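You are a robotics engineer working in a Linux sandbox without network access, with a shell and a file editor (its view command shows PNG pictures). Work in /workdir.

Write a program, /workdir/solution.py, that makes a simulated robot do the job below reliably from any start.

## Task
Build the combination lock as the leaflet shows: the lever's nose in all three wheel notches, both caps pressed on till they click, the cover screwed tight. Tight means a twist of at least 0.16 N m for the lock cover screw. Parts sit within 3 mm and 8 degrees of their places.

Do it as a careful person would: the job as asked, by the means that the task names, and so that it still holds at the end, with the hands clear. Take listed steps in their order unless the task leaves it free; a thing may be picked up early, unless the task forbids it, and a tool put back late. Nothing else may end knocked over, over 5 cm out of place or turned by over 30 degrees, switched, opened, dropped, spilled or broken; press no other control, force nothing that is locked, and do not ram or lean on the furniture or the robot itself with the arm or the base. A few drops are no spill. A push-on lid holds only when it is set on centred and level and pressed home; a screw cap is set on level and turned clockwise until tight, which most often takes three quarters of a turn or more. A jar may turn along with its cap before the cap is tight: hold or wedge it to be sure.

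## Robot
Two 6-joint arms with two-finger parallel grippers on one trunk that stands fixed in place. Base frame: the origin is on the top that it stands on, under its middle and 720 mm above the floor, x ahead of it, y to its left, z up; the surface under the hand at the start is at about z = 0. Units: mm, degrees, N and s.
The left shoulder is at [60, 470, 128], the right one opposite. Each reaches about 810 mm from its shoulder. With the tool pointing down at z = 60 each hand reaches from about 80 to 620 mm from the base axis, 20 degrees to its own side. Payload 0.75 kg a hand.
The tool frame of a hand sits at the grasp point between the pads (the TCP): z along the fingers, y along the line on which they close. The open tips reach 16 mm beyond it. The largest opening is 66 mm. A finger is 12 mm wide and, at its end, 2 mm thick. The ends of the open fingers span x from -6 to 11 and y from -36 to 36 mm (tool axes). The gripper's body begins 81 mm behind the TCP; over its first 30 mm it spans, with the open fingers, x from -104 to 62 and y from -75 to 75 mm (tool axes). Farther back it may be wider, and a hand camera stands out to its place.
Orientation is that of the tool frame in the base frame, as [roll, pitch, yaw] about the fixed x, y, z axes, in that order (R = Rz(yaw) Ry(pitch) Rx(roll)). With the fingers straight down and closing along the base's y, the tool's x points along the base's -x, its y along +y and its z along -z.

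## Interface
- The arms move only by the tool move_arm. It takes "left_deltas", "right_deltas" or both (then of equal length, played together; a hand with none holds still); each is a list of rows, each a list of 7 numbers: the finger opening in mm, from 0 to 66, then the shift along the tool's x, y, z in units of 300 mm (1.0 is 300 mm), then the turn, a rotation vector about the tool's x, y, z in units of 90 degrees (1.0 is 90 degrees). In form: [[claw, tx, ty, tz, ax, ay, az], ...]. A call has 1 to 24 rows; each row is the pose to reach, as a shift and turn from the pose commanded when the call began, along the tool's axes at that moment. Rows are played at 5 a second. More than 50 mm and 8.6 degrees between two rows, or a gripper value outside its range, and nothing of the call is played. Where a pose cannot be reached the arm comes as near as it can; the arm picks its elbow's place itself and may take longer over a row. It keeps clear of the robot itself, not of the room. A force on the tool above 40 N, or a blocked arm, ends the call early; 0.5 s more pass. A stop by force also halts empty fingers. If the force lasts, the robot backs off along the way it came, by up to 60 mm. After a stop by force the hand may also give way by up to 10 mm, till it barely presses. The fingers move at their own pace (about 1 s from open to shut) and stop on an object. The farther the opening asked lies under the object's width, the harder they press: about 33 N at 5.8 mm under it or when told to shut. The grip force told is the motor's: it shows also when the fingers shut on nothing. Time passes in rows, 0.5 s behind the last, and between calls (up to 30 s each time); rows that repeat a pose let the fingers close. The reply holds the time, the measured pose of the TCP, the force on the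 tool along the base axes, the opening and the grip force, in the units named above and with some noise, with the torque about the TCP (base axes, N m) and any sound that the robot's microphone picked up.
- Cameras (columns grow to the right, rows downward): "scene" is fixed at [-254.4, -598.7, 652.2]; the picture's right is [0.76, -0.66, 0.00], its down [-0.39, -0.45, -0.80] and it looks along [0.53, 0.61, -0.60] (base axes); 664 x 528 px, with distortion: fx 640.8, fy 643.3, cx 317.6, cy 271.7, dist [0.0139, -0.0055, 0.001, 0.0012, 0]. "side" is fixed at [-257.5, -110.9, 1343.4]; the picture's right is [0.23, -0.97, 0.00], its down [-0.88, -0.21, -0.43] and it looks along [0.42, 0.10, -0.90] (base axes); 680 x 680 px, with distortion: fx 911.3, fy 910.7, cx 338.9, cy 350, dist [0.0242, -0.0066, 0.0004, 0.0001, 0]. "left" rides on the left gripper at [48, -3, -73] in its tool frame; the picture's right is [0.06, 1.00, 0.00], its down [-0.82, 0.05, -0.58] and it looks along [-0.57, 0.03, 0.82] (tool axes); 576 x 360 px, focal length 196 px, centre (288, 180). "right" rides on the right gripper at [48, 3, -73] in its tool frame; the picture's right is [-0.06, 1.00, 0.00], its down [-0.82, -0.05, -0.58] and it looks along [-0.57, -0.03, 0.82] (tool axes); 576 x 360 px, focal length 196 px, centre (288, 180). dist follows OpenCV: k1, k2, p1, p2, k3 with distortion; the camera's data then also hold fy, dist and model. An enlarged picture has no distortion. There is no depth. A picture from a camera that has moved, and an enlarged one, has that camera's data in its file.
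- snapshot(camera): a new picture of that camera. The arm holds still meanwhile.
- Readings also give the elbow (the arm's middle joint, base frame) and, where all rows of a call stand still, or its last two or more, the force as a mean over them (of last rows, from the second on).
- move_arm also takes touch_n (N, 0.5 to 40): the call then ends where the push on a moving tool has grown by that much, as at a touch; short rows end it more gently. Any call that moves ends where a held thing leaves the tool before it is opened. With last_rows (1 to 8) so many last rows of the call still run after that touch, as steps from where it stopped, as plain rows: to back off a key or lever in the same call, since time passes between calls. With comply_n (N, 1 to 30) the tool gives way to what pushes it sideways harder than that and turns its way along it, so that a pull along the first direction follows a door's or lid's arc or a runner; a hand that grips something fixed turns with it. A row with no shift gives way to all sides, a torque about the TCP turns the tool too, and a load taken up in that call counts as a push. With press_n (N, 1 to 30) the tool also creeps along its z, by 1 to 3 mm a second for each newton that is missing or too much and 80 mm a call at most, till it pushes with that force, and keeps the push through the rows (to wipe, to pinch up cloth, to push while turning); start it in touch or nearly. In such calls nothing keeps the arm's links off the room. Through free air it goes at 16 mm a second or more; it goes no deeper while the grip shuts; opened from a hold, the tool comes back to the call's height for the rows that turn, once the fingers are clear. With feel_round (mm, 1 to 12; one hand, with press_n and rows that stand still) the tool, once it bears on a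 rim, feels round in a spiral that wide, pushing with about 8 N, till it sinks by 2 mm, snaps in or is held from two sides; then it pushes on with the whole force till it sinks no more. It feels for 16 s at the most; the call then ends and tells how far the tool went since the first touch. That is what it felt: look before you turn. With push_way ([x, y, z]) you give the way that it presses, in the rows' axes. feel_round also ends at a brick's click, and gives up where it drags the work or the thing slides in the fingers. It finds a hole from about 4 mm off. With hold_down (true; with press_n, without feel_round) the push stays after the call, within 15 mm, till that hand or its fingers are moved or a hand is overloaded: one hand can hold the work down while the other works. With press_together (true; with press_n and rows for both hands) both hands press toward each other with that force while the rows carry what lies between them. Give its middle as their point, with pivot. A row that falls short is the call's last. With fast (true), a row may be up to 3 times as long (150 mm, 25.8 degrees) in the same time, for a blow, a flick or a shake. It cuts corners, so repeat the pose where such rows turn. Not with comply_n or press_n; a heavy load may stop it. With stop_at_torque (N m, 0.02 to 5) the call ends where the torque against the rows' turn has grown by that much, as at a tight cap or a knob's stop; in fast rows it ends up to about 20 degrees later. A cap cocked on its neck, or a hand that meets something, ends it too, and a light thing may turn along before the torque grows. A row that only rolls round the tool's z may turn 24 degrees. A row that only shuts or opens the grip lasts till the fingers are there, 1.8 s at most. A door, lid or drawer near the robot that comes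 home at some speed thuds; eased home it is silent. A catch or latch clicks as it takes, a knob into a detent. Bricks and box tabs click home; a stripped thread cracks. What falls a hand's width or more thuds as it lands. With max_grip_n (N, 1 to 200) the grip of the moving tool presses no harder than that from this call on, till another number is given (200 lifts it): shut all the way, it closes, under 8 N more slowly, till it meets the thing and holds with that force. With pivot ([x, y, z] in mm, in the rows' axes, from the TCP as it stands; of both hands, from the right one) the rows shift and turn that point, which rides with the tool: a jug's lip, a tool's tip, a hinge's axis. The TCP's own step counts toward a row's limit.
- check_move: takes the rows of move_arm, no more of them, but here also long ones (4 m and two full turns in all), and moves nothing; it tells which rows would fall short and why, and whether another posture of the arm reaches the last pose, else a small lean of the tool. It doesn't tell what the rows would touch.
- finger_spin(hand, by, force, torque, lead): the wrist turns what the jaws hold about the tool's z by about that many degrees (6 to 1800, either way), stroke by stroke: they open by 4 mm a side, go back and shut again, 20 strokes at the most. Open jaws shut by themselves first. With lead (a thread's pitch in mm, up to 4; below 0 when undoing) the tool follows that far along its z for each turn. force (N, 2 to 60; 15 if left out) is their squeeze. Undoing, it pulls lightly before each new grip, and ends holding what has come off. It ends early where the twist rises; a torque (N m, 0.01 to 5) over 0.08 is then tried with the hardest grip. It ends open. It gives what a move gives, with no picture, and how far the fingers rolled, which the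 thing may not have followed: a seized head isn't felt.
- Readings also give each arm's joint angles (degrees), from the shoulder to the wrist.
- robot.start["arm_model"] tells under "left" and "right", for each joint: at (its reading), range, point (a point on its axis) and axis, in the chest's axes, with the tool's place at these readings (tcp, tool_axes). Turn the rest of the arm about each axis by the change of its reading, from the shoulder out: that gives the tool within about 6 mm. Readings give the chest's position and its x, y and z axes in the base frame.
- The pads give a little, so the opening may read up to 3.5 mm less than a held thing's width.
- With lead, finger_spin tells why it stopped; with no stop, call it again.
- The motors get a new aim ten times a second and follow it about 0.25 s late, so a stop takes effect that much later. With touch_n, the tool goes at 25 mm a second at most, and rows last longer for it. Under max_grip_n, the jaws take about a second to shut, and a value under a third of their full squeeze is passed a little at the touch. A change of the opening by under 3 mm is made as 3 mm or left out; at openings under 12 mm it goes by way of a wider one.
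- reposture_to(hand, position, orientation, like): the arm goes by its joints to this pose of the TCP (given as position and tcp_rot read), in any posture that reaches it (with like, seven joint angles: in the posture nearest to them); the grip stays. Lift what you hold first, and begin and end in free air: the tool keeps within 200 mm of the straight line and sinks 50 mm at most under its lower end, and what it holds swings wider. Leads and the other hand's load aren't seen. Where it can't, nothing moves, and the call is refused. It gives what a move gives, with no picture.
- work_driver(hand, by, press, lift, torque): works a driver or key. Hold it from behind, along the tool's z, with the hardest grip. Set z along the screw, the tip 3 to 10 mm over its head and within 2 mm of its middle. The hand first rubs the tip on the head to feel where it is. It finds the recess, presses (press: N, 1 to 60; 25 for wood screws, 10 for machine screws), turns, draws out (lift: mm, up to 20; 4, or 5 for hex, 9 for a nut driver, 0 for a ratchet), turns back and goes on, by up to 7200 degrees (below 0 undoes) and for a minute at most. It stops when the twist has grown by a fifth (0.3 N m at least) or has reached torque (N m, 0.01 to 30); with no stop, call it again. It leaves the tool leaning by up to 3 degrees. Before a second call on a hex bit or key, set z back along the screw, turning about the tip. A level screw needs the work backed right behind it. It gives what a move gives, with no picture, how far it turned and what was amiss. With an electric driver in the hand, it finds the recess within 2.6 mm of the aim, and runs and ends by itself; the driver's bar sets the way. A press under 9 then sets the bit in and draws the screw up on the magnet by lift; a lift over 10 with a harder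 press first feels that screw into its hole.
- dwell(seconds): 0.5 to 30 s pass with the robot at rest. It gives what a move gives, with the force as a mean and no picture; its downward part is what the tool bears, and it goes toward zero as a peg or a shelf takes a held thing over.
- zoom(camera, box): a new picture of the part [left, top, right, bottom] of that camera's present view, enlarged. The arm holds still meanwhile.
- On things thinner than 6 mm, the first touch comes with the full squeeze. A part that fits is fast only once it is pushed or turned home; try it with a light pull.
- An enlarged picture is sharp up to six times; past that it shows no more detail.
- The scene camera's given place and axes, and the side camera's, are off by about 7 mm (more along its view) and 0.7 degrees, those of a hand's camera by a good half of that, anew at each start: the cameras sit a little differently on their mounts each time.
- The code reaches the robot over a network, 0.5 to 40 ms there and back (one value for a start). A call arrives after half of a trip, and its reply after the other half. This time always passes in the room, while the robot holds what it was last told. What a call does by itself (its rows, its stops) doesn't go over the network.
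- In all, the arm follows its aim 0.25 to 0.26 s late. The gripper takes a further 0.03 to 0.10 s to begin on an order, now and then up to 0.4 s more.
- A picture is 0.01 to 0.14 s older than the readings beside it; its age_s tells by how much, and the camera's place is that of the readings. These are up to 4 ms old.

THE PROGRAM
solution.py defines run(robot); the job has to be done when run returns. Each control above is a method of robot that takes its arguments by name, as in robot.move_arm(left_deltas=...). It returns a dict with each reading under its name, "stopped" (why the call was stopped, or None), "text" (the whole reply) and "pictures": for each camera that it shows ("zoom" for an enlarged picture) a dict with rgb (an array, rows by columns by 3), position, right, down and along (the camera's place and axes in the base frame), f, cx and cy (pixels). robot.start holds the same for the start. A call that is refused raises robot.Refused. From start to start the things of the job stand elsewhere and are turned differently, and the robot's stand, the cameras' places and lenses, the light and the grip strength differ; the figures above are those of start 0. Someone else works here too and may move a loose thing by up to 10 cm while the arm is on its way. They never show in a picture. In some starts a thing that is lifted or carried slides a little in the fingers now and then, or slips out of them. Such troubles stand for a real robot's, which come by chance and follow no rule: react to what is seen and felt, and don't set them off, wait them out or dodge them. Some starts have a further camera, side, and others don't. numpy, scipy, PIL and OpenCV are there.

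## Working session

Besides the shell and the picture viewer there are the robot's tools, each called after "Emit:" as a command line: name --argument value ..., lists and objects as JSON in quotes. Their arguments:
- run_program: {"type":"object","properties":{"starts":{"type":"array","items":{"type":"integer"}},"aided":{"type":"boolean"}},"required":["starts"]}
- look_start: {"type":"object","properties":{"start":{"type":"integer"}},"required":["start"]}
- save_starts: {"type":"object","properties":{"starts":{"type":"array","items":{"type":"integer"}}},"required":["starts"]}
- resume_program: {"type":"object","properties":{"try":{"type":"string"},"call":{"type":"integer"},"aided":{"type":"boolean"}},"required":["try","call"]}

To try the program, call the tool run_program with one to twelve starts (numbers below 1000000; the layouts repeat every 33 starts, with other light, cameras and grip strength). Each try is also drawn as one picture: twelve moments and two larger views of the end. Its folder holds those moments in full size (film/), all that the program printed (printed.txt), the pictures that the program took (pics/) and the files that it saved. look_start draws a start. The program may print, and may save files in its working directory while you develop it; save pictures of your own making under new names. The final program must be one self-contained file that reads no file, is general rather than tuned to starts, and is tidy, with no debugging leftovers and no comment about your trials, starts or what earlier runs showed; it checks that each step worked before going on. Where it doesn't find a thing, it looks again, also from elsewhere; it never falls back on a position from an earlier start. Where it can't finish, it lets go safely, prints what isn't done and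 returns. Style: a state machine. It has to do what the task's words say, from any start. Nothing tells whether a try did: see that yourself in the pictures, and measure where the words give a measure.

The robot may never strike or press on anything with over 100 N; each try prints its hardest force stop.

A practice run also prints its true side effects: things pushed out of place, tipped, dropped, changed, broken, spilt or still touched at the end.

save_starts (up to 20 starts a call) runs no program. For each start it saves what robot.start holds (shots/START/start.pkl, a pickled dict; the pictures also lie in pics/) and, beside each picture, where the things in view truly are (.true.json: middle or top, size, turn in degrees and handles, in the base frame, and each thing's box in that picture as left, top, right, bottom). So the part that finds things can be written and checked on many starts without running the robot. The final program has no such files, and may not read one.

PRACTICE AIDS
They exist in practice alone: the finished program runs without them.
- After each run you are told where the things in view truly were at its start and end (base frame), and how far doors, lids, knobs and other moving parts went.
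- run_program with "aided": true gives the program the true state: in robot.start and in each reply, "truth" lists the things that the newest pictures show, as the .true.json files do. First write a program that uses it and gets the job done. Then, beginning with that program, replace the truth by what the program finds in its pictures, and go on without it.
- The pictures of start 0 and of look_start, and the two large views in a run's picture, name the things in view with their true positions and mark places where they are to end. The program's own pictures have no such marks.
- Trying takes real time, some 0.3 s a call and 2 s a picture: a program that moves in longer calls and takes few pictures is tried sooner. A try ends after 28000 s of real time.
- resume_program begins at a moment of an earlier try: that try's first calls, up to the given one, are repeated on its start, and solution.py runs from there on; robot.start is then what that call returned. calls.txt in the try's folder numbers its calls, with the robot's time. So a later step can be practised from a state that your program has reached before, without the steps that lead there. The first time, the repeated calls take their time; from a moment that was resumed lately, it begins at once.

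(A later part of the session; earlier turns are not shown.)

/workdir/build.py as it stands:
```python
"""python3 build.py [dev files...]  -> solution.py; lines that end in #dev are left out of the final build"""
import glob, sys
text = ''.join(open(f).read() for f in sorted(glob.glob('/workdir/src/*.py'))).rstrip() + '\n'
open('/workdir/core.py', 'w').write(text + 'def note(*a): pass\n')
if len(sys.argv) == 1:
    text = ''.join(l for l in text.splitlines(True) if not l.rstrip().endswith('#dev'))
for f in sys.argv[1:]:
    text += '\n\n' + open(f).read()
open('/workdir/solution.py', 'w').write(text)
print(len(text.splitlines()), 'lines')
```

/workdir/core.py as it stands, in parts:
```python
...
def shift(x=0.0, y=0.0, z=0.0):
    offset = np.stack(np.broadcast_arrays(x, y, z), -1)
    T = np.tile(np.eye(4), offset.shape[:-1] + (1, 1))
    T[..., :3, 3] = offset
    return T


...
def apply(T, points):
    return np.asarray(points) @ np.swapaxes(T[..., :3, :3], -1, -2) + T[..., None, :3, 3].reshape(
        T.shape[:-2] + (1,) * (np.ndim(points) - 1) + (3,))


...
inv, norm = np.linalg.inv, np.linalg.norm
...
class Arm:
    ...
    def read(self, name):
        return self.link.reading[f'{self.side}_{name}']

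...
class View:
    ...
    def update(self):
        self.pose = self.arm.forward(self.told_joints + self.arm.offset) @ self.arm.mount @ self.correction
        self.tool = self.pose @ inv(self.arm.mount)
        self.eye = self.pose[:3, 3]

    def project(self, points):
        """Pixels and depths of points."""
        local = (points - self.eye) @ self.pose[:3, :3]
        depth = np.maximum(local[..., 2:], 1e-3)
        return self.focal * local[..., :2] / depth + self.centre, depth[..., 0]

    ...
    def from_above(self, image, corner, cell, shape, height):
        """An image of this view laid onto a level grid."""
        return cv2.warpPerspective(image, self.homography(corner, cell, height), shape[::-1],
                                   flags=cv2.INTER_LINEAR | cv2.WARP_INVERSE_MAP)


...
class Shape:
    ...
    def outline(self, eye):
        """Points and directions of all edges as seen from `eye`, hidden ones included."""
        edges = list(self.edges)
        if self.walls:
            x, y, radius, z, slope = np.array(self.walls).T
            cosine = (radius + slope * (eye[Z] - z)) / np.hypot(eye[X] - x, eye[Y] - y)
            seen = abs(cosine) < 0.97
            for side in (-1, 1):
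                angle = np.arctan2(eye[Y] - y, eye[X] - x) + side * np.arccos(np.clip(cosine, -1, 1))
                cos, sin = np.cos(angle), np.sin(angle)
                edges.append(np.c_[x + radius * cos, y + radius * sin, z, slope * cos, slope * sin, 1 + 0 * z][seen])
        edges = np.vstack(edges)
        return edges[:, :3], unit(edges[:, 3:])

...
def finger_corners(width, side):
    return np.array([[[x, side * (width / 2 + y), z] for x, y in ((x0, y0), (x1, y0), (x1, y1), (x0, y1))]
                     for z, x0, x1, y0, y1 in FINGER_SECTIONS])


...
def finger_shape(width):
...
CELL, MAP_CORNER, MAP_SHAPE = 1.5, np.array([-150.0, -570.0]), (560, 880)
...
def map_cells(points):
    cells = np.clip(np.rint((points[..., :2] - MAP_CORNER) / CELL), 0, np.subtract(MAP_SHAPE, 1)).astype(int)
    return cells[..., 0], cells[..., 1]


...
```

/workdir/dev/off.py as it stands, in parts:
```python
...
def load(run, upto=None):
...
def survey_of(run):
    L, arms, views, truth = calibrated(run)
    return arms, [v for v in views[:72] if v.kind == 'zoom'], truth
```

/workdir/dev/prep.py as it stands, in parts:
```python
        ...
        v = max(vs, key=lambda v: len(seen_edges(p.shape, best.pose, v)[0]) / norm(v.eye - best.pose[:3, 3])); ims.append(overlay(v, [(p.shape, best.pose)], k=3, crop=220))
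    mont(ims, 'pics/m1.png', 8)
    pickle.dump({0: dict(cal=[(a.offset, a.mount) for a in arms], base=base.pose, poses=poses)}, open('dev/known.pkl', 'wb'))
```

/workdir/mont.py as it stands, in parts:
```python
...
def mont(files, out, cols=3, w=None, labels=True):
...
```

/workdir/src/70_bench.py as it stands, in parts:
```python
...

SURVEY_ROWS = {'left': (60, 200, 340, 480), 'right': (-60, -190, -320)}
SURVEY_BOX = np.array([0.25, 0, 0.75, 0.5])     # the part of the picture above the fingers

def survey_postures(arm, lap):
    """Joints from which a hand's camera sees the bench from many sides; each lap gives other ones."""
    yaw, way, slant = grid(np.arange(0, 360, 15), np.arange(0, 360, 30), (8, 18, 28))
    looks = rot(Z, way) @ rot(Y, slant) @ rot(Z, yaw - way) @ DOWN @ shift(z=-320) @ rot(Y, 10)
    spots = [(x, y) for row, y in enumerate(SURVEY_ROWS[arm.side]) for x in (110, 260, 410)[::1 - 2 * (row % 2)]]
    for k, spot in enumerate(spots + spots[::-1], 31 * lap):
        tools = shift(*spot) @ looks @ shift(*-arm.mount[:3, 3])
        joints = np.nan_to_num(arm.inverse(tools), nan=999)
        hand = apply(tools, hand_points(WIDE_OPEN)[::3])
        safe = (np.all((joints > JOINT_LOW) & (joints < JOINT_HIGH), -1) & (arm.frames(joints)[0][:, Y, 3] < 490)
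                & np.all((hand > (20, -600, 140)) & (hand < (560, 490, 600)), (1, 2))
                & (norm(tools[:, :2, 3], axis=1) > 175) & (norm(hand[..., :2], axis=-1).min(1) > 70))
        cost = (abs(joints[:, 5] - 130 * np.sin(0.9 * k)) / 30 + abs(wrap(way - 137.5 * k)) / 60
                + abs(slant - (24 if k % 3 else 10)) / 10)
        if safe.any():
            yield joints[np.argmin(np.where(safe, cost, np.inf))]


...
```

```bash
cd /workdir && cat > /tmp/t3.py <<'E'
from dev.off import *
import warnings; warnings.simplefilter('ignore')
for r in RUNS[:3]:
    arms,vs,truth=survey_of(r)
    st=[]
    for v in vs:
        im=v.from_above(np.log(v.rgb.astype(np.float32)+6),MAP_CORNER,3.,(280,440),0); im[im.min(-1)<1.7]=np.nan; st.append(im)
    st=np.array(st); M=np.nanmedian(st,0)
    d=np.nanmedian((st-M).reshape(len(vs),-1,3),1)
    print(r,'left',d[:24].mean(0),d[:24].std(0),'right',d[24:].mean(0),d[24:].std(0), np.exp(np.nanmedian(M.reshape(-1,3),0))-6)
    print(d.mean(1))
E
python3 /tmp/t3.py
```

```text
026_start2 left [0.01 0.01 0.01] [0.05 0.05 0.05] right [-0.   -0.01 -0.01] [0.03 0.03 0.03] [86.54 82.53 64.68]
[-0.   -0.06  0.01  0.   -0.06  0.    0.01  0.05 -0.01  0.    0.02 -0.03  0.    0.01 -0.09  0.01  0.09 -0.02  0.01  0.02 -0.04  0.15  0.08  0.    0.    0.   -0.07  0.04 -0.05  0.03  0.05 -0.01 -0.
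  0.01 -0.   -0.   -0.01  0.    0.    0.    0.   -0.08]
026_start4 left [0.01 0.01 0.02] [0.04 0.04 0.05] right [ 0.01  0.01 -0.  ] [0.03 0.03 0.04] [66.99 67.47 56.06]
[ 0.07 -0.02 -0.05  0.    0.   -0.02 -0.05 -0.02  0.01  0.    0.04  0.    0.    0.04 -0.03  0.05 -0.03  0.02  0.06  0.13 -0.01  0.1   0.02 -0.    0.06  0.06 -0.04  0.05 -0.04 -0.01  0.02  0.    0.
  0.08 -0.01  0.01 -0.01 -0.03 -0.01 -0.01 -0.01 -0.03]
026_start5 left [-0.    0.    0.01] [0.05 0.05 0.05] right [0.01 0.01 0.  ] [0.03 0.03 0.03] [97.98 98.94 87.54]
[ 0.07 -0.03 -0.01  0.1  -0.05 -0.02  0.03 -0.03 -0.06  0.    0.    0.06  0.02 -0.   -0.    0.07  0.01 -0.02 -0.04  0.08 -0.02  0.01 -0.12  0.    0.03  0.02 -0.01  0.04 -0.    0.   -0.01 -0.05  0.
  0.   -0.01  0.02  0.05 -0.04  0.    0.07  0.   -0.  ]
```

```bash
cd /workdir && cat >> src/70_bench.py <<'E'
def open_pixels(view):
    """Where a view is not blocked by its own fingers."""
    mask = np.ones(view.size[::-1], np.uint8)
    near = apply(view.tool, finger_shape(round(view.width, 1)).solids[0])
    for finger in (near, apply(view.tool @ shift(2 * 0) @ np.diag([1, -1, 1, 1]) @ inv(view.tool), near)):
        cv2.fillConvexPoly(mask, cv2.convexHull(np.rint(view.project(finger)[0]).astype(np.int32)), 0)
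    return cv2.erode(mask, np.ones((7, 7)))


def mosaic(views, height):
    """The median of all views laid onto the map at a height, in log colours; NaN where under three see it."""
    layers = np.full((*MAP_SHAPE, 3, len(views)), 255, np.uint8)
    count = np.zeros(MAP_SHAPE, int)
    for k, view in enumerate(views):
        laid = view.from_above(np.dstack([view.rgb, 255 * open_pixels(view)]), MAP_CORNER, CELL, MAP_SHAPE, height)
        seen = laid[..., 3] == 255
        layers[seen, :, k] = laid[seen, :3]
        count += seen
    layers.sort(kind='stable')
    middle = [np.take_along_axis(layers, index[..., None, None], 3)[..., 0] for index in ((count - 1) // 2, count // 2)]
    return np.where(count[..., None] >= 3, np.mean(middle, 0, np.float32), np.nan)


E
python3 build.py > /dev/null; cat > /tmp/t3.py <<'E'
from dev.off import *
C={}
for r in RUNS[int(sys.argv[1])::2]:
    arms,vs,truth=survey_of(r); t=time.time()
    Ms={h:mosaic(vs,h) for h in (0,10,22,62)}
    np.savez(f'/tmp/mos_{r}.npz',**{f'h{h}':m.astype(np.float16) for h,m in Ms.items()})
    if r in RUNS[:2]: print(time.time()-t)
E
export OMP_NUM_THREADS=1 OPENBLAS_NUM_THREADS=1; python3 /tmp/t3.py 0 & python3 /tmp/t3.py 1; wait
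cat > /tmp/t4.py <<'E'
from dev.off import *
ims=[]
for r in RUNS[:12]:
    M=np.load(f'/tmp/mos_{r}.npz')['h10'].astype(np.float32)
    w=np.nanmedian(M[120:400,150:700].reshape(-1,3),0)
    im=np.clip(np.nan_to_num(M)/w*100,0,255).astype('uint8')[::-1,::-1,::-1].copy(); cv2.putText(im,r[9:],(5,40),0,1.3,(0,255,255),2); ims.append(im)
mont(ims,'pics/m1.png',3,560)
E
python3 /tmp/t4.py
```

```text
2.836919069290161
3.2557320594787598
```

View /workdir/pics/m1.png

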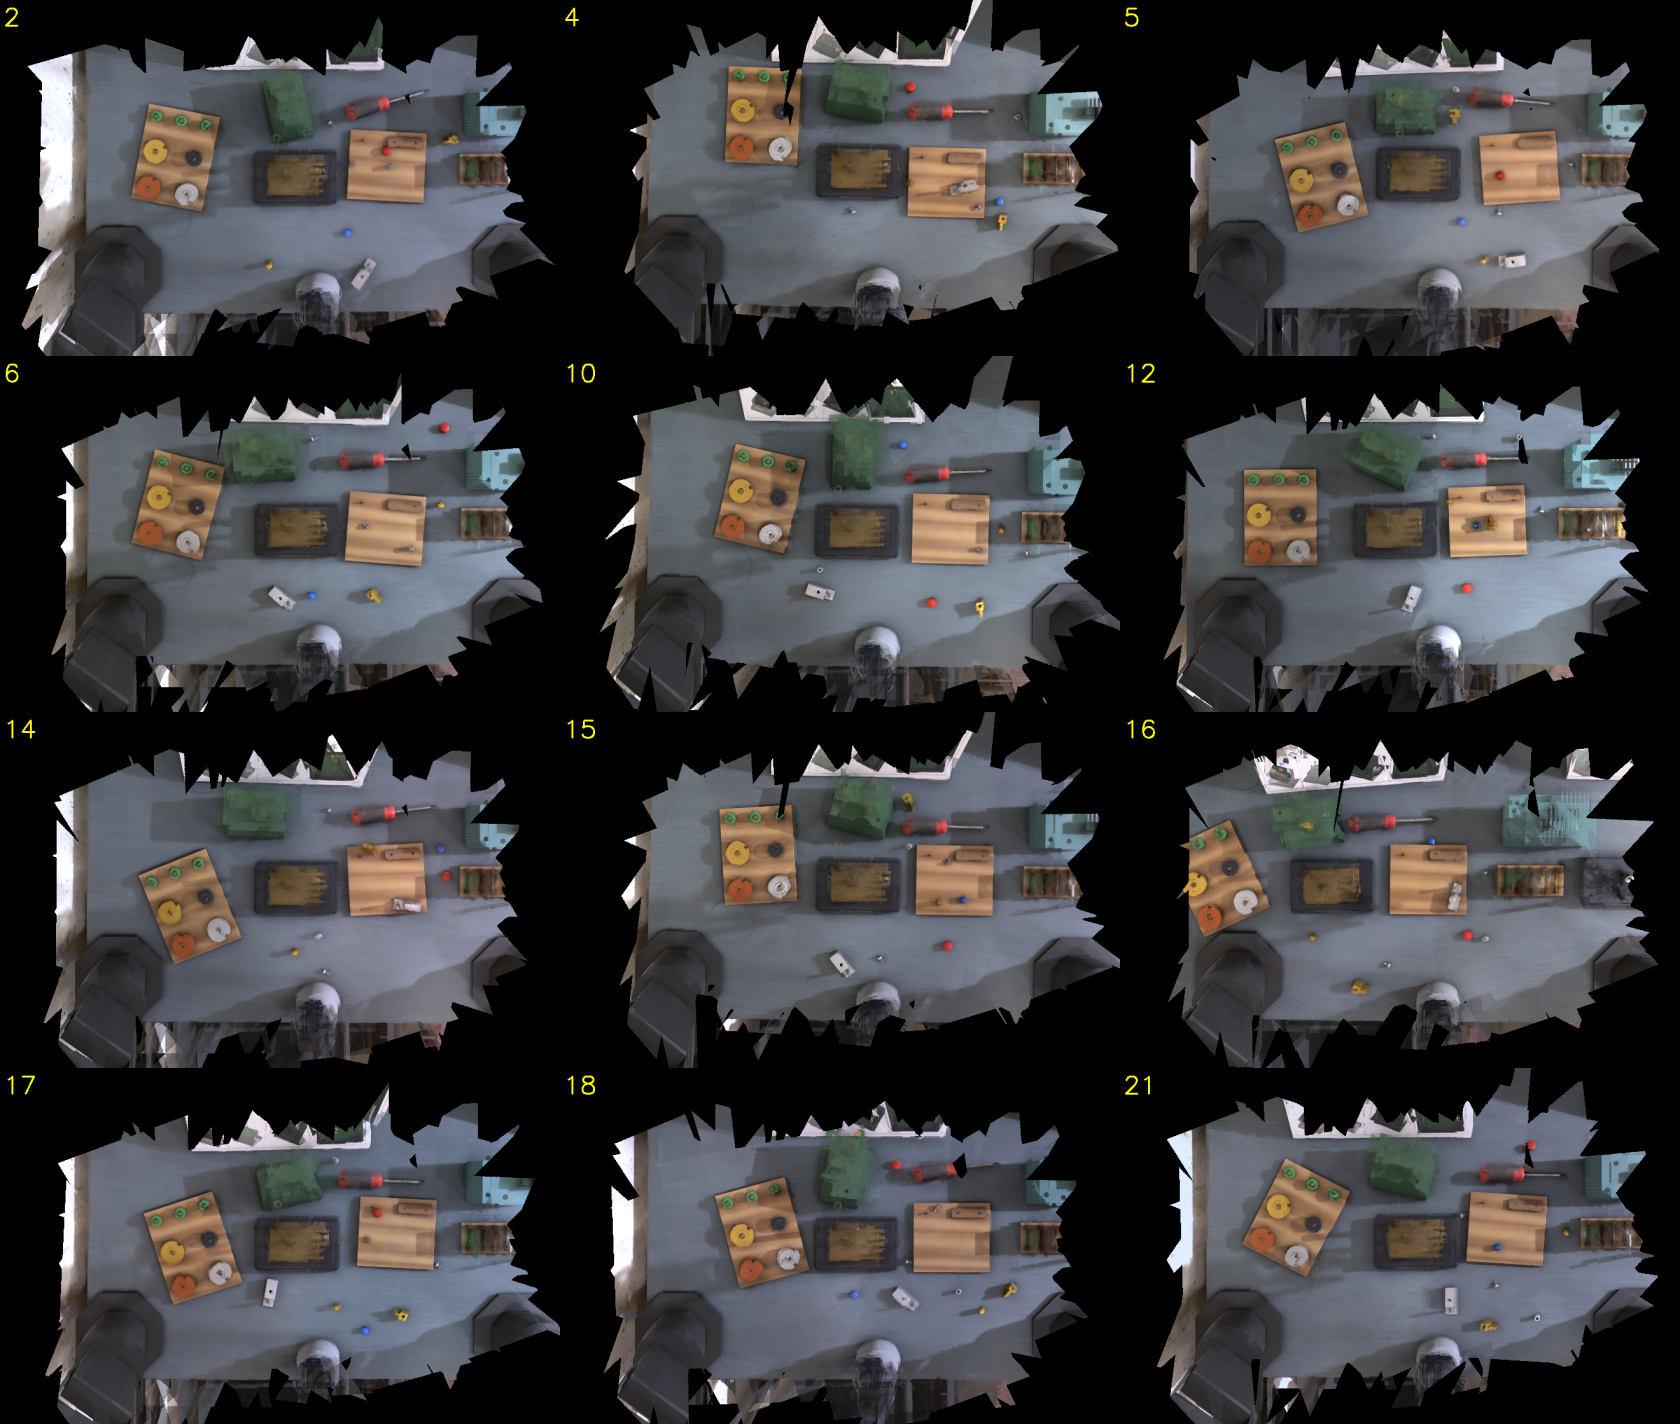

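```bash
cd /workdir && python3 - <<'E'
p='/workdir/src/70_bench.py'; s=open(p).read()
s=s.replace("""SURVEY_ROWS = {'left': (60, 200, 340, 480), 'right': (-60, -190, -320)}
""","""SURVEY_ROWS = {'left': (80, 230, 380, 540), 'right': (-40, -180, -310)}
""")
s=s.replace("""    spots = [(x, y) for row, y in enumerate(SURVEY_ROWS[arm.side]) for x in (110, 260, 410)[::1 - 2 * (row % 2)]]
    for k, spot in enumerate(spots + spots[::-1], 31 * lap):
""","""    rows = SURVEY_ROWS[arm.side]
    spots = [(x, y) for columns, order in (((110, 280, 450), rows), ((170, 370, 480), rows[::-1]))
             for row, y in enumerate(order) for x in columns[::1 - 2 * (row % 2)]]
    for k, spot in enumerate(spots, 31 * lap):
""")
s=s.replace("""    near = apply(view.tool, finger_shape(round(view.width, 1)).solids[0])
    for finger in (near, apply(view.tool @ shift(2 * 0) @ np.diag([1, -1, 1, 1]) @ inv(view.tool), near)):
        cv2.fillConvexPoly(mask, cv2.convexHull(np.rint(view.project(finger)[0]).astype(np.int32)), 0)
    return cv2.erode(mask, np.ones((7, 7)))
""","""    for side in (-1, 1):
        finger = apply(view.tool, np.vstack(finger_corners(view.width, side)[:2]))
        cv2.fillConvexPoly(mask, cv2.convexHull(np.rint(view.project(finger)[0]).astype(np.int32)), 0)
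    return cv2.erode(mask, np.ones((7, 7)))
""")
open(p,'w').write(s)
E
python3 build.py >/dev/null; cat > /tmp/t3.py <<'E'
from dev.off import *
import copy
arms,vs,truth=survey_of(RUNS[0])
v0=vs[0]; ims=[]
print(open_pixels(v0).mean())
for lap in (0,1,2):
    cnt=np.zeros(MAP_SHAPE); n=0
    for a in arms:
        for q in survey_postures(a,lap):
            v=copy.copy(v0); v.arm=a; v.told_joints=q-a.offset; v.correction=np.eye(4); v.update(); n+=1
            cnt+=v.from_above(open_pixels(v),MAP_CORNER,CELL,MAP_SHAPE,10)
    print(lap,n)
    for x in (560,520,470,420,340,260,180,100,40):
        print(x,[int(cnt[map_cells(np.array([x,y]))]) for y in range(640,-420,-50)])
cv2.imwrite('pics/m1.png',v0.rgb[...,::-1]*open_pixels(v0)[...,None])
E
python3 /tmp/t3.py
```

```text
0.9346064814814815
0 42
560 [2, 2, 6, 5, 4, 2, 4, 4, 3, 5, 6, 6, 6, 7, 5, 5, 4, 6, 5, 3, 2, 2]
520 [3, 3, 7, 7, 6, 5, 5, 4, 3, 5, 7, 7, 9, 10, 9, 10, 6, 6, 6, 5, 2, 2]
470 [4, 6, 6, 8, 8, 8, 5, 4, 3, 6, 8, 10, 11, 12, 11, 11, 8, 9, 7, 5, 4, 3]
420 [4, 8, 9, 8, 8, 6, 6, 5, 4, 6, 9, 10, 12, 12, 12, 12, 12, 9, 9, 7, 7, 4]
340 [4, 4, 7, 8, 9, 9, 7, 7, 4, 8, 6, 8, 13, 11, 7, 8, 7, 9, 9, 7, 6, 4]
260 [4, 6, 7, 9, 9, 10, 7, 7, 8, 8, 10, 10, 10, 9, 8, 8, 6, 7, 8, 9, 6, 4]
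180 [6, 6, 6, 3, 5, 5, 7, 8, 7, 6, 6, 7, 5, 7, 7, 8, 7, 7, 6, 7, 4, 3]
100 [3, 3, 2, 3, 6, 6, 6, 5, 5, 3, 5, 4, 4, 4, 6, 6, 5, 4, 5, 3, 3, 2]
40 [2, 2, 3, 5, 6, 4, 4, 5, 4, 3, 3, 5, 4, 3, 4, 4, 3, 2, 4, 3, 3, 2]
1 42
560 [1, 1, 2, 2, 4, 3, 3, 3, 4, 5, 5, 5, 4, 4, 4, 5, 5, 5, 5, 5, 5, 1]
520 [3, 2, 3, 4, 4, 4, 3, 7, 6, 7, 7, 6, 5, 5, 7, 5, 7, 9, 7, 7, 5, 2]
470 [4, 4, 3, 4, 6, 6, 4, 6, 6, 5, 6, 8, 8, 8, 8, 9, 11, 10, 9, 7, 6, 2]
420 [3, 4, 6, 6, 8, 7, 8, 9, 9, 8, 9, 10, 8, 9, 9, 11, 11, 10, 8, 5, 5, 1]
340 [3, 5, 6, 8, 8, 9, 10, 9, 8, 7, 11, 8, 8, 10, 9, 10, 9, 8, 7, 7, 4, 2]
260 [4, 6, 4, 4, 6, 8, 7, 11, 11, 9, 11, 7, 8, 8, 9, 8, 5, 9, 8, 5, 5, 3]
180 [3, 4, 4, 5, 5, 5, 8, 6, 6, 8, 9, 11, 9, 10, 8, 7, 7, 8, 5, 5, 3, 2]
100 [3, 4, 5, 4, 5, 4, 4, 5, 6, 5, 7, 7, 4, 7, 7, 6, 7, 4, 4, 4, 3, 2]
40 [4, 3, 3, 3, 4, 4, 3, 4, 4, 4, 4, 6, 4, 4, 4, 5, 3, 1, 3, 3, 3, 2]
2 42
560 [3, 3, 3, 4, 4, 4, 2, 3, 3, 4, 3, 4, 5, 8, 8, 6, 7, 6, 5, 4, 3, 2]
520 [4, 4, 4, 4, 5, 5, 5, 4, 6, 6, 6, 6, 8, 7, 7, 7, 7, 7, 6, 4, 3, 3]
470 [3, 4, 6, 6, 6, 8, 7, 7, 8, 7, 6, 5, 7, 8, 6, 8, 7, 6, 5, 5, 4, 5]
420 [5, 5, 7, 7, 7, 8, 8, 7, 9, 8, 6, 6, 8, 8, 9, 8, 9, 8, 7, 6, 5, 4]
340 [4, 5, 6, 7, 7, 7, 7, 6, 8, 8, 7, 7, 8, 9, 9, 11, 9, 6, 6, 8, 6, 3]
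260 [2, 3, 4, 6, 7, 8, 7, 7, 7, 9, 8, 7, 8, 11, 10, 10, 8, 7, 5, 4, 4, 3]
180 [4, 3, 4, 5, 6, 7, 7, 8, 6, 5, 6, 9, 7, 8, 9, 9, 7, 5, 5, 4, 3, 3]
100 [2, 3, 4, 5, 5, 4, 4, 4, 7, 6, 6, 6, 5, 4, 6, 4, 4, 4, 4, 4, 3, 2]
40 [2, 3, 4, 4, 4, 3, 4, 3, 3, 5, 6, 3, 4, 4, 4, 3, 3, 3, 4, 4, 3, 2]
```

```bash
cd /workdir && ls && wc -l src/*.py dev/*.py
```

```text
build.py
core.py
ctl.py
dev
exp
kfit.py
mont.py
ortho.py
pics
runs
sfm.py
shots
solution.py
src
start0
   25 src/00_head.py
   67 src/10_geometry.py
  191 src/20_arm.py
  173 src/30_camera.py
  222 src/40_shape.py
  145 src/50_parts.py
  181 src/60_space.py
   53 src/70_bench.py
  238 src/80_job.py
   68 dev/e10.py
   65 dev/e5.py
   24 dev/e6.py
    8 dev/e7.py
    8 dev/e8.py
   13 dev/e9.py
   24 dev/fake.py
   51 dev/h.py
    1 dev/known.py
   24 dev/log.py
    2 dev/mk.py
  110 dev/off.py
   19 dev/prep.py
 1712 total
```

```bash
cd /workdir && cat src/00_head.py src/10_geometry.py src/20_arm.py
```

```text
"""Build the combination lock with a two-armed robot.

The arms first calibrate their joints and hand cameras on pictures of the bench and map it.
A state machine then takes the parts in the leaflet's order: find, pick, relay or stand up
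where needed, fit, verify. Lengths are in mm, angles in degrees, poses are 4 x 4 matrices.
"""
from dataclasses import dataclass, field
from functools import cached_property, lru_cache
from itertools import product

import cv2
import numpy as np
from scipy import ndimage, sparse
from scipy.sparse.csgraph import connected_components
from scipy.spatial import ConvexHull
from scipy.spatial.transform import Rotation

X, Y, Z = 0, 1, 2
UP = np.array([0.0, 0.0, 1.0])


class Trouble(Exception):
    """A step did not work out."""


# ---------------------------------------------------------------- geometry

def rot(axis, degrees):
    """Turn about a coordinate axis; an array of angles gives an array of poses."""
    angle = np.radians(degrees)
    T = np.zeros(np.shape(angle) + (4, 4))
    i, j = (axis + 1) % 3, (axis + 2) % 3
    T[..., axis, axis] = T[..., 3, 3] = 1
    T[..., i, i] = T[..., j, j] = np.cos(angle)
    T[..., j, i], T[..., i, j] = np.sin(angle), -np.sin(angle)
    return T


def shift(x=0.0, y=0.0, z=0.0):
    offset = np.stack(np.broadcast_arrays(x, y, z), -1)
    T = np.tile(np.eye(4), offset.shape[:-1] + (1, 1))
    T[..., :3, 3] = offset
    return T


def make_pose(position, matrix):
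    T = shift(*position)
    T[:3, :3] = Rotation.from_matrix(matrix).as_matrix()
    return T


def small_pose(step):
    """Pose from a shift and a rotation vector."""
    return make_pose(step[:3], Rotation.from_rotvec(step[3:], degrees=True).as_matrix())


def pose_step(T):
    """Shift and rotation vector of a pose."""
    turn = Rotation.from_matrix(T[..., :3, :3]).as_rotvec(degrees=True)
    return np.concatenate([T[..., :3, 3], turn], -1)


def apply(T, points):
    return np.asarray(points) @ np.swapaxes(T[..., :3, :3], -1, -2) + T[..., None, :3, 3].reshape(
        T.shape[:-2] + (1,) * (np.ndim(points) - 1) + (3,))


def unit(vectors):
    return vectors / np.maximum(norm(vectors, axis=-1, keepdims=True), 1e-9)


def angle_between(a, b):
    return np.degrees(np.arccos(np.clip(np.sum(unit(a) * unit(b), -1), -1, 1)))


def wrap(degrees):
    return (degrees + 180) % 360 - 180


def heading(vector):
    return np.degrees(np.arctan2(vector[..., Y], vector[..., X]))


def grid(*axes):
    """All combinations of the given values, one flat array for each axis."""
    return [a.ravel().astype(float) for a in np.meshgrid(*axes, indexing='ij')]


inv, norm = np.linalg.inv, np.linalg.norm
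DOWN = rot(Y, 180)


# ---------------------------------------------------------------- arms

UPPER_ARM, FOREARM, HAND_LENGTH, ELBOW_CRANK = 305.9, 300.0, 199.74, 11.22
JOINT_LOW = np.array([-170, -100, 20, -110, 14, -170])
JOINT_HIGH = np.array([170, 66, 172, 110, 122, 170])
DEAD_BAND = np.array([0.3, 0.5, 0.5, 0.2, 0.2, 0.35])
RUN_UP = np.array([0.6, 0, 0, 1.0, 0, 1.0])
LINK_WEIGHTS = (1.06e-3, 0.7e-3, 1.2e-3)
ROW_TURN, MAX_ROWS, WIDE_OPEN = 6.0, 24, 66.0


class Link:
    """The robot's controls, with the newest readings kept."""

    def __init__(self, robot):
        self.robot, self.reading, self.clicks = robot, robot.start, 0

    def call(self, control, **arguments):
        try:
            reply = getattr(self.robot, control)(**arguments)
        except self.robot.Refused as refusal:
            raise Trouble(f'{control} was refused: {refusal}') from refusal
        if 'left_position' in reply:
            self.reading = reply
            self.clicks += any(line.startswith('heard') and ('snap' in line or 'click' in line)
                               for line in reply['text'].splitlines())
        return reply


class Arm:
    """One arm. Poses and joints are true ones, that is readings corrected by the calibration."""

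    def __init__(self, link, side):
        self.link, self.side = link, side
        self.sign = -1 if side == 'left' else 1
        self.shoulder = np.array([60.0, -470.0 * self.sign, 128.0])
        self.offset = np.zeros(6)
        self.trim = np.zeros(6)
        self.opening = WIDE_OPEN
        self.command = self.read_joints()
        self.aim = self.command.copy()
        self.in_step = False
        picture = link.reading['pictures'][side]
        self.lens = np.array([picture['cx'], picture['cy'], picture['f']], float)
        self.frame = np.array(np.shape(picture['rgb'])[1::-1]) if 'rgb' in picture else np.array([576, 360])
        self.told_mount = inv(self.read_pose()) @ told_camera(picture)
        self.mount = self.told_mount.copy()

    def frames(self, joints):
        """Poses of the shoulder, the elbow, the wrist's three joints and the tool."""
        q = np.moveaxis(np.asarray(joints, float), -1, 0)
        waist = shift(*self.shoulder) @ rot(Z, self.sign * q[0])
        elbow = waist @ rot(Y, q[1] + ELBOW_CRANK) @ shift(z=UPPER_ARM)
        wrist = elbow @ rot(Y, q[2] - 90 - ELBOW_CRANK) @ shift(x=FOREARM)
        hand = wrist @ rot(X, self.sign * q[3]) @ rot(Y, q[4]) @ rot(X, self.sign * q[5])
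        return elbow, wrist, hand @ rot(Y, 90) @ shift(z=HAND_LENGTH)

    def forward(self, joints):
        return self.frames(joints)[-1]

    def inverse(self, T):
        """Joints for tool poses, elbow up; NaN where out of reach."""
        wrist = T[..., :3, 3] - HAND_LENGTH * T[..., :3, Z] - self.shoulder
        out, high = norm(wrist[..., :2], axis=-1), wrist[..., Z]
        span = np.hypot(out, high)
        cosine = (UPPER_ARM ** 2 + span ** 2 - FOREARM ** 2) / (2 * UPPER_ARM * span)
        lean = np.arctan2(out, high) - np.arccos(np.where(abs(cosine) < 1, cosine, np.nan))
        pitch = np.degrees(np.arctan2(UPPER_ARM * np.cos(lean) - high, out - UPPER_ARM * np.sin(lean)))
        W = rot(Y, -pitch) @ rot(Z, -heading(wrist)) @ T @ rot(Y, -90)
        second = np.degrees(lean) - ELBOW_CRANK
        return np.stack([self.sign * heading(wrist), second, pitch + 90 - second,
                         self.sign * np.degrees(np.arctan2(W[..., 1, 0], -W[..., 2, 0])),
                         np.degrees(np.arccos(np.clip(W[..., 0, 0], -1, 1))),
                         self.sign * np.degrees(np.arctan2(W[..., 0, 1], W[..., 0, 2]))], -1)

    def read(self, name):
        return self.link.reading[f'{self.side}_{name}']

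    def read_pose(self):
        turn = Rotation.from_euler('xyz', self.read('tcp_rot'), degrees=True)
        return make_pose(self.read('position'), turn.as_matrix())

    def read_joints(self):
        return self.inverse(self.read_pose())

    @property
    def joints(self):
        return self.read_joints() + self.offset

    @property
    def pose(self):
        return self.forward(self.joints)

    def command_for(self, joints):
        """The command under which the arm hangs at these joints."""
        nudged = joints + np.vstack([np.zeros(6), 0.1 * np.eye(6)])
        energy = sum(weight * frame[:, Z, 3] for weight, frame in zip(LINK_WEIGHTS, self.frames(nudged)))
        return joints - self.offset + self.trim + (energy[1:] - energy[0]) / np.radians(0.1)

    def send(self, commands, **options):
        """Play joint commands as rows; tells whether all of them were played."""
        for first in range(0, len(commands), MAX_ROWS):
            chunk = np.array(commands[first:first + MAX_ROWS])
            steps = pose_step(inv(self.forward(self.command)) @ self.forward(chunk))
            rows = [[float(self.opening), *map(float, step / ([300] * 3 + [90] * 3))] for step in steps]
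            reply = self.link.call('move_arm', **{f'{self.side}_deltas': rows}, **options)
            self.command = chunk[-1]
            if reply['stopped'] or 'out of reach' in reply['text']:
                self.lose_step()
                return False
        return True

    def lose_step(self):
        """After a stop the robot holds the arm where it is; count further rows from there."""
        self.aim = self.joints
        self.command, self.in_step = self.command_for(self.aim), False

    def regain_step(self):
        """In free air, give the arm an absolute command so that relative rows add up again."""
        self.aim, self.trim = self.joints, np.zeros(6)
        self.command = self.command_for(self.aim)
        T = self.forward(self.command)
        angles = Rotation.from_matrix(T[:3, :3]).as_euler('xyz', degrees=True)
        self.link.call('reposture_to', hand=self.side, position=T[:3, 3].tolist(),
                       orientation=angles.tolist(), like=np.insert(self.command, 2, 0).tolist())
        self.in_step = True

    def between(self, path, speed):
        """Joints along a path of waypoints, at most `speed` mm or a row's turn apart."""
        fine = np.vstack([np.linspace(a, b, 8, endpoint=False) for a, b in zip(path, path[1:])] + [path[-1]])
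        poses = self.forward(fine)
        steps = pose_step(inv(poses[:-1]) @ poses[1:])
        effort = np.maximum(norm(steps[:, :3], axis=1) / speed, norm(steps[:, 3:], axis=1) / ROW_TURN)
        clock = np.r_[0, np.cumsum(effort + 1e-9)]
        ticks = np.linspace(0, clock[-1], int(np.ceil(clock[-1])) + 1)[1:]
        return np.array([np.interp(ticks, clock, joint) for joint in fine.T]).T

    def follow(self, *legs, **options):
        """Play legs of (waypoints, speed), leading each moving joint by its friction."""
        commands, drive = [], np.zeros(6)
        for waypoints, speed in legs:
            if np.isnan(waypoints).any():
                raise Trouble('a pose is out of reach')
            for aim in self.between(np.vstack([self.aim, waypoints]), speed):
                drive, self.aim = np.clip(drive + (aim - self.aim) / 0.1, -1, 1), aim
                commands.append(self.command_for(aim) + DEAD_BAND * drive)
        return self.send(commands + commands[-1:], **options)

    def straight(self, start, end):
        """Waypoints on the line between two poses."""
        step = pose_step(inv(start) @ end)
        count = int(norm(step[:3]) / 12) + 1
        return self.inverse(np.array([start @ small_pose(step * k / count) for k in range(1, count + 1)]))

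    def go(self, T, speed=15.0, **options):
        return self.follow((self.straight(self.forward(self.aim), T), speed), **options)

    def come_down(self, T, clear=0.0, speed=5.0):
        """Come down onto a pose, each joint from the same side every time and in line from `clear` above it."""
        above, in_line = shift(z=clear + 14) @ T, shift(z=clear) @ T
        approach = self.straight(self.forward(self.aim), above)
        run_up = approach[-1:] - RUN_UP
        descent = np.vstack([self.straight(above, in_line), self.straight(in_line, T)])
        return self.follow((approach, 18), (run_up, 18), (descent, speed))

    def learn_trim(self, gain):
        self.trim -= np.clip(gain * (self.joints - self.aim), -1, 1)

    def land(self, T, tolerance, clear=0.0, tries=4):
        """Come down onto a pose in free air, again and again until it is met."""
        for attempt in range(tries):
            if not self.come_down(T, clear):
                raise Trouble('the arm met something on its way down')
            error = self.pose[:3, 3] - T[:3, 3]
            note('  land', error, (self.joints - self.aim)) #dev
            self.learn_trim(0.5 if attempt else 0.8)
            if norm(error * (1, 1, 0.7)) < tolerance:
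                break
        return error

    def grip(self, opening):
        """Work the fingers on the spot; gives the opening they reach."""
        self.opening = float(np.clip(opening, 0, WIDE_OPEN))
        self.send([self.command] * 2)
        return self.read('grip_width')


def told_camera(picture):
    return make_pose(picture['position'], np.array([picture['right'], picture['down'], picture['along']]).T)
```

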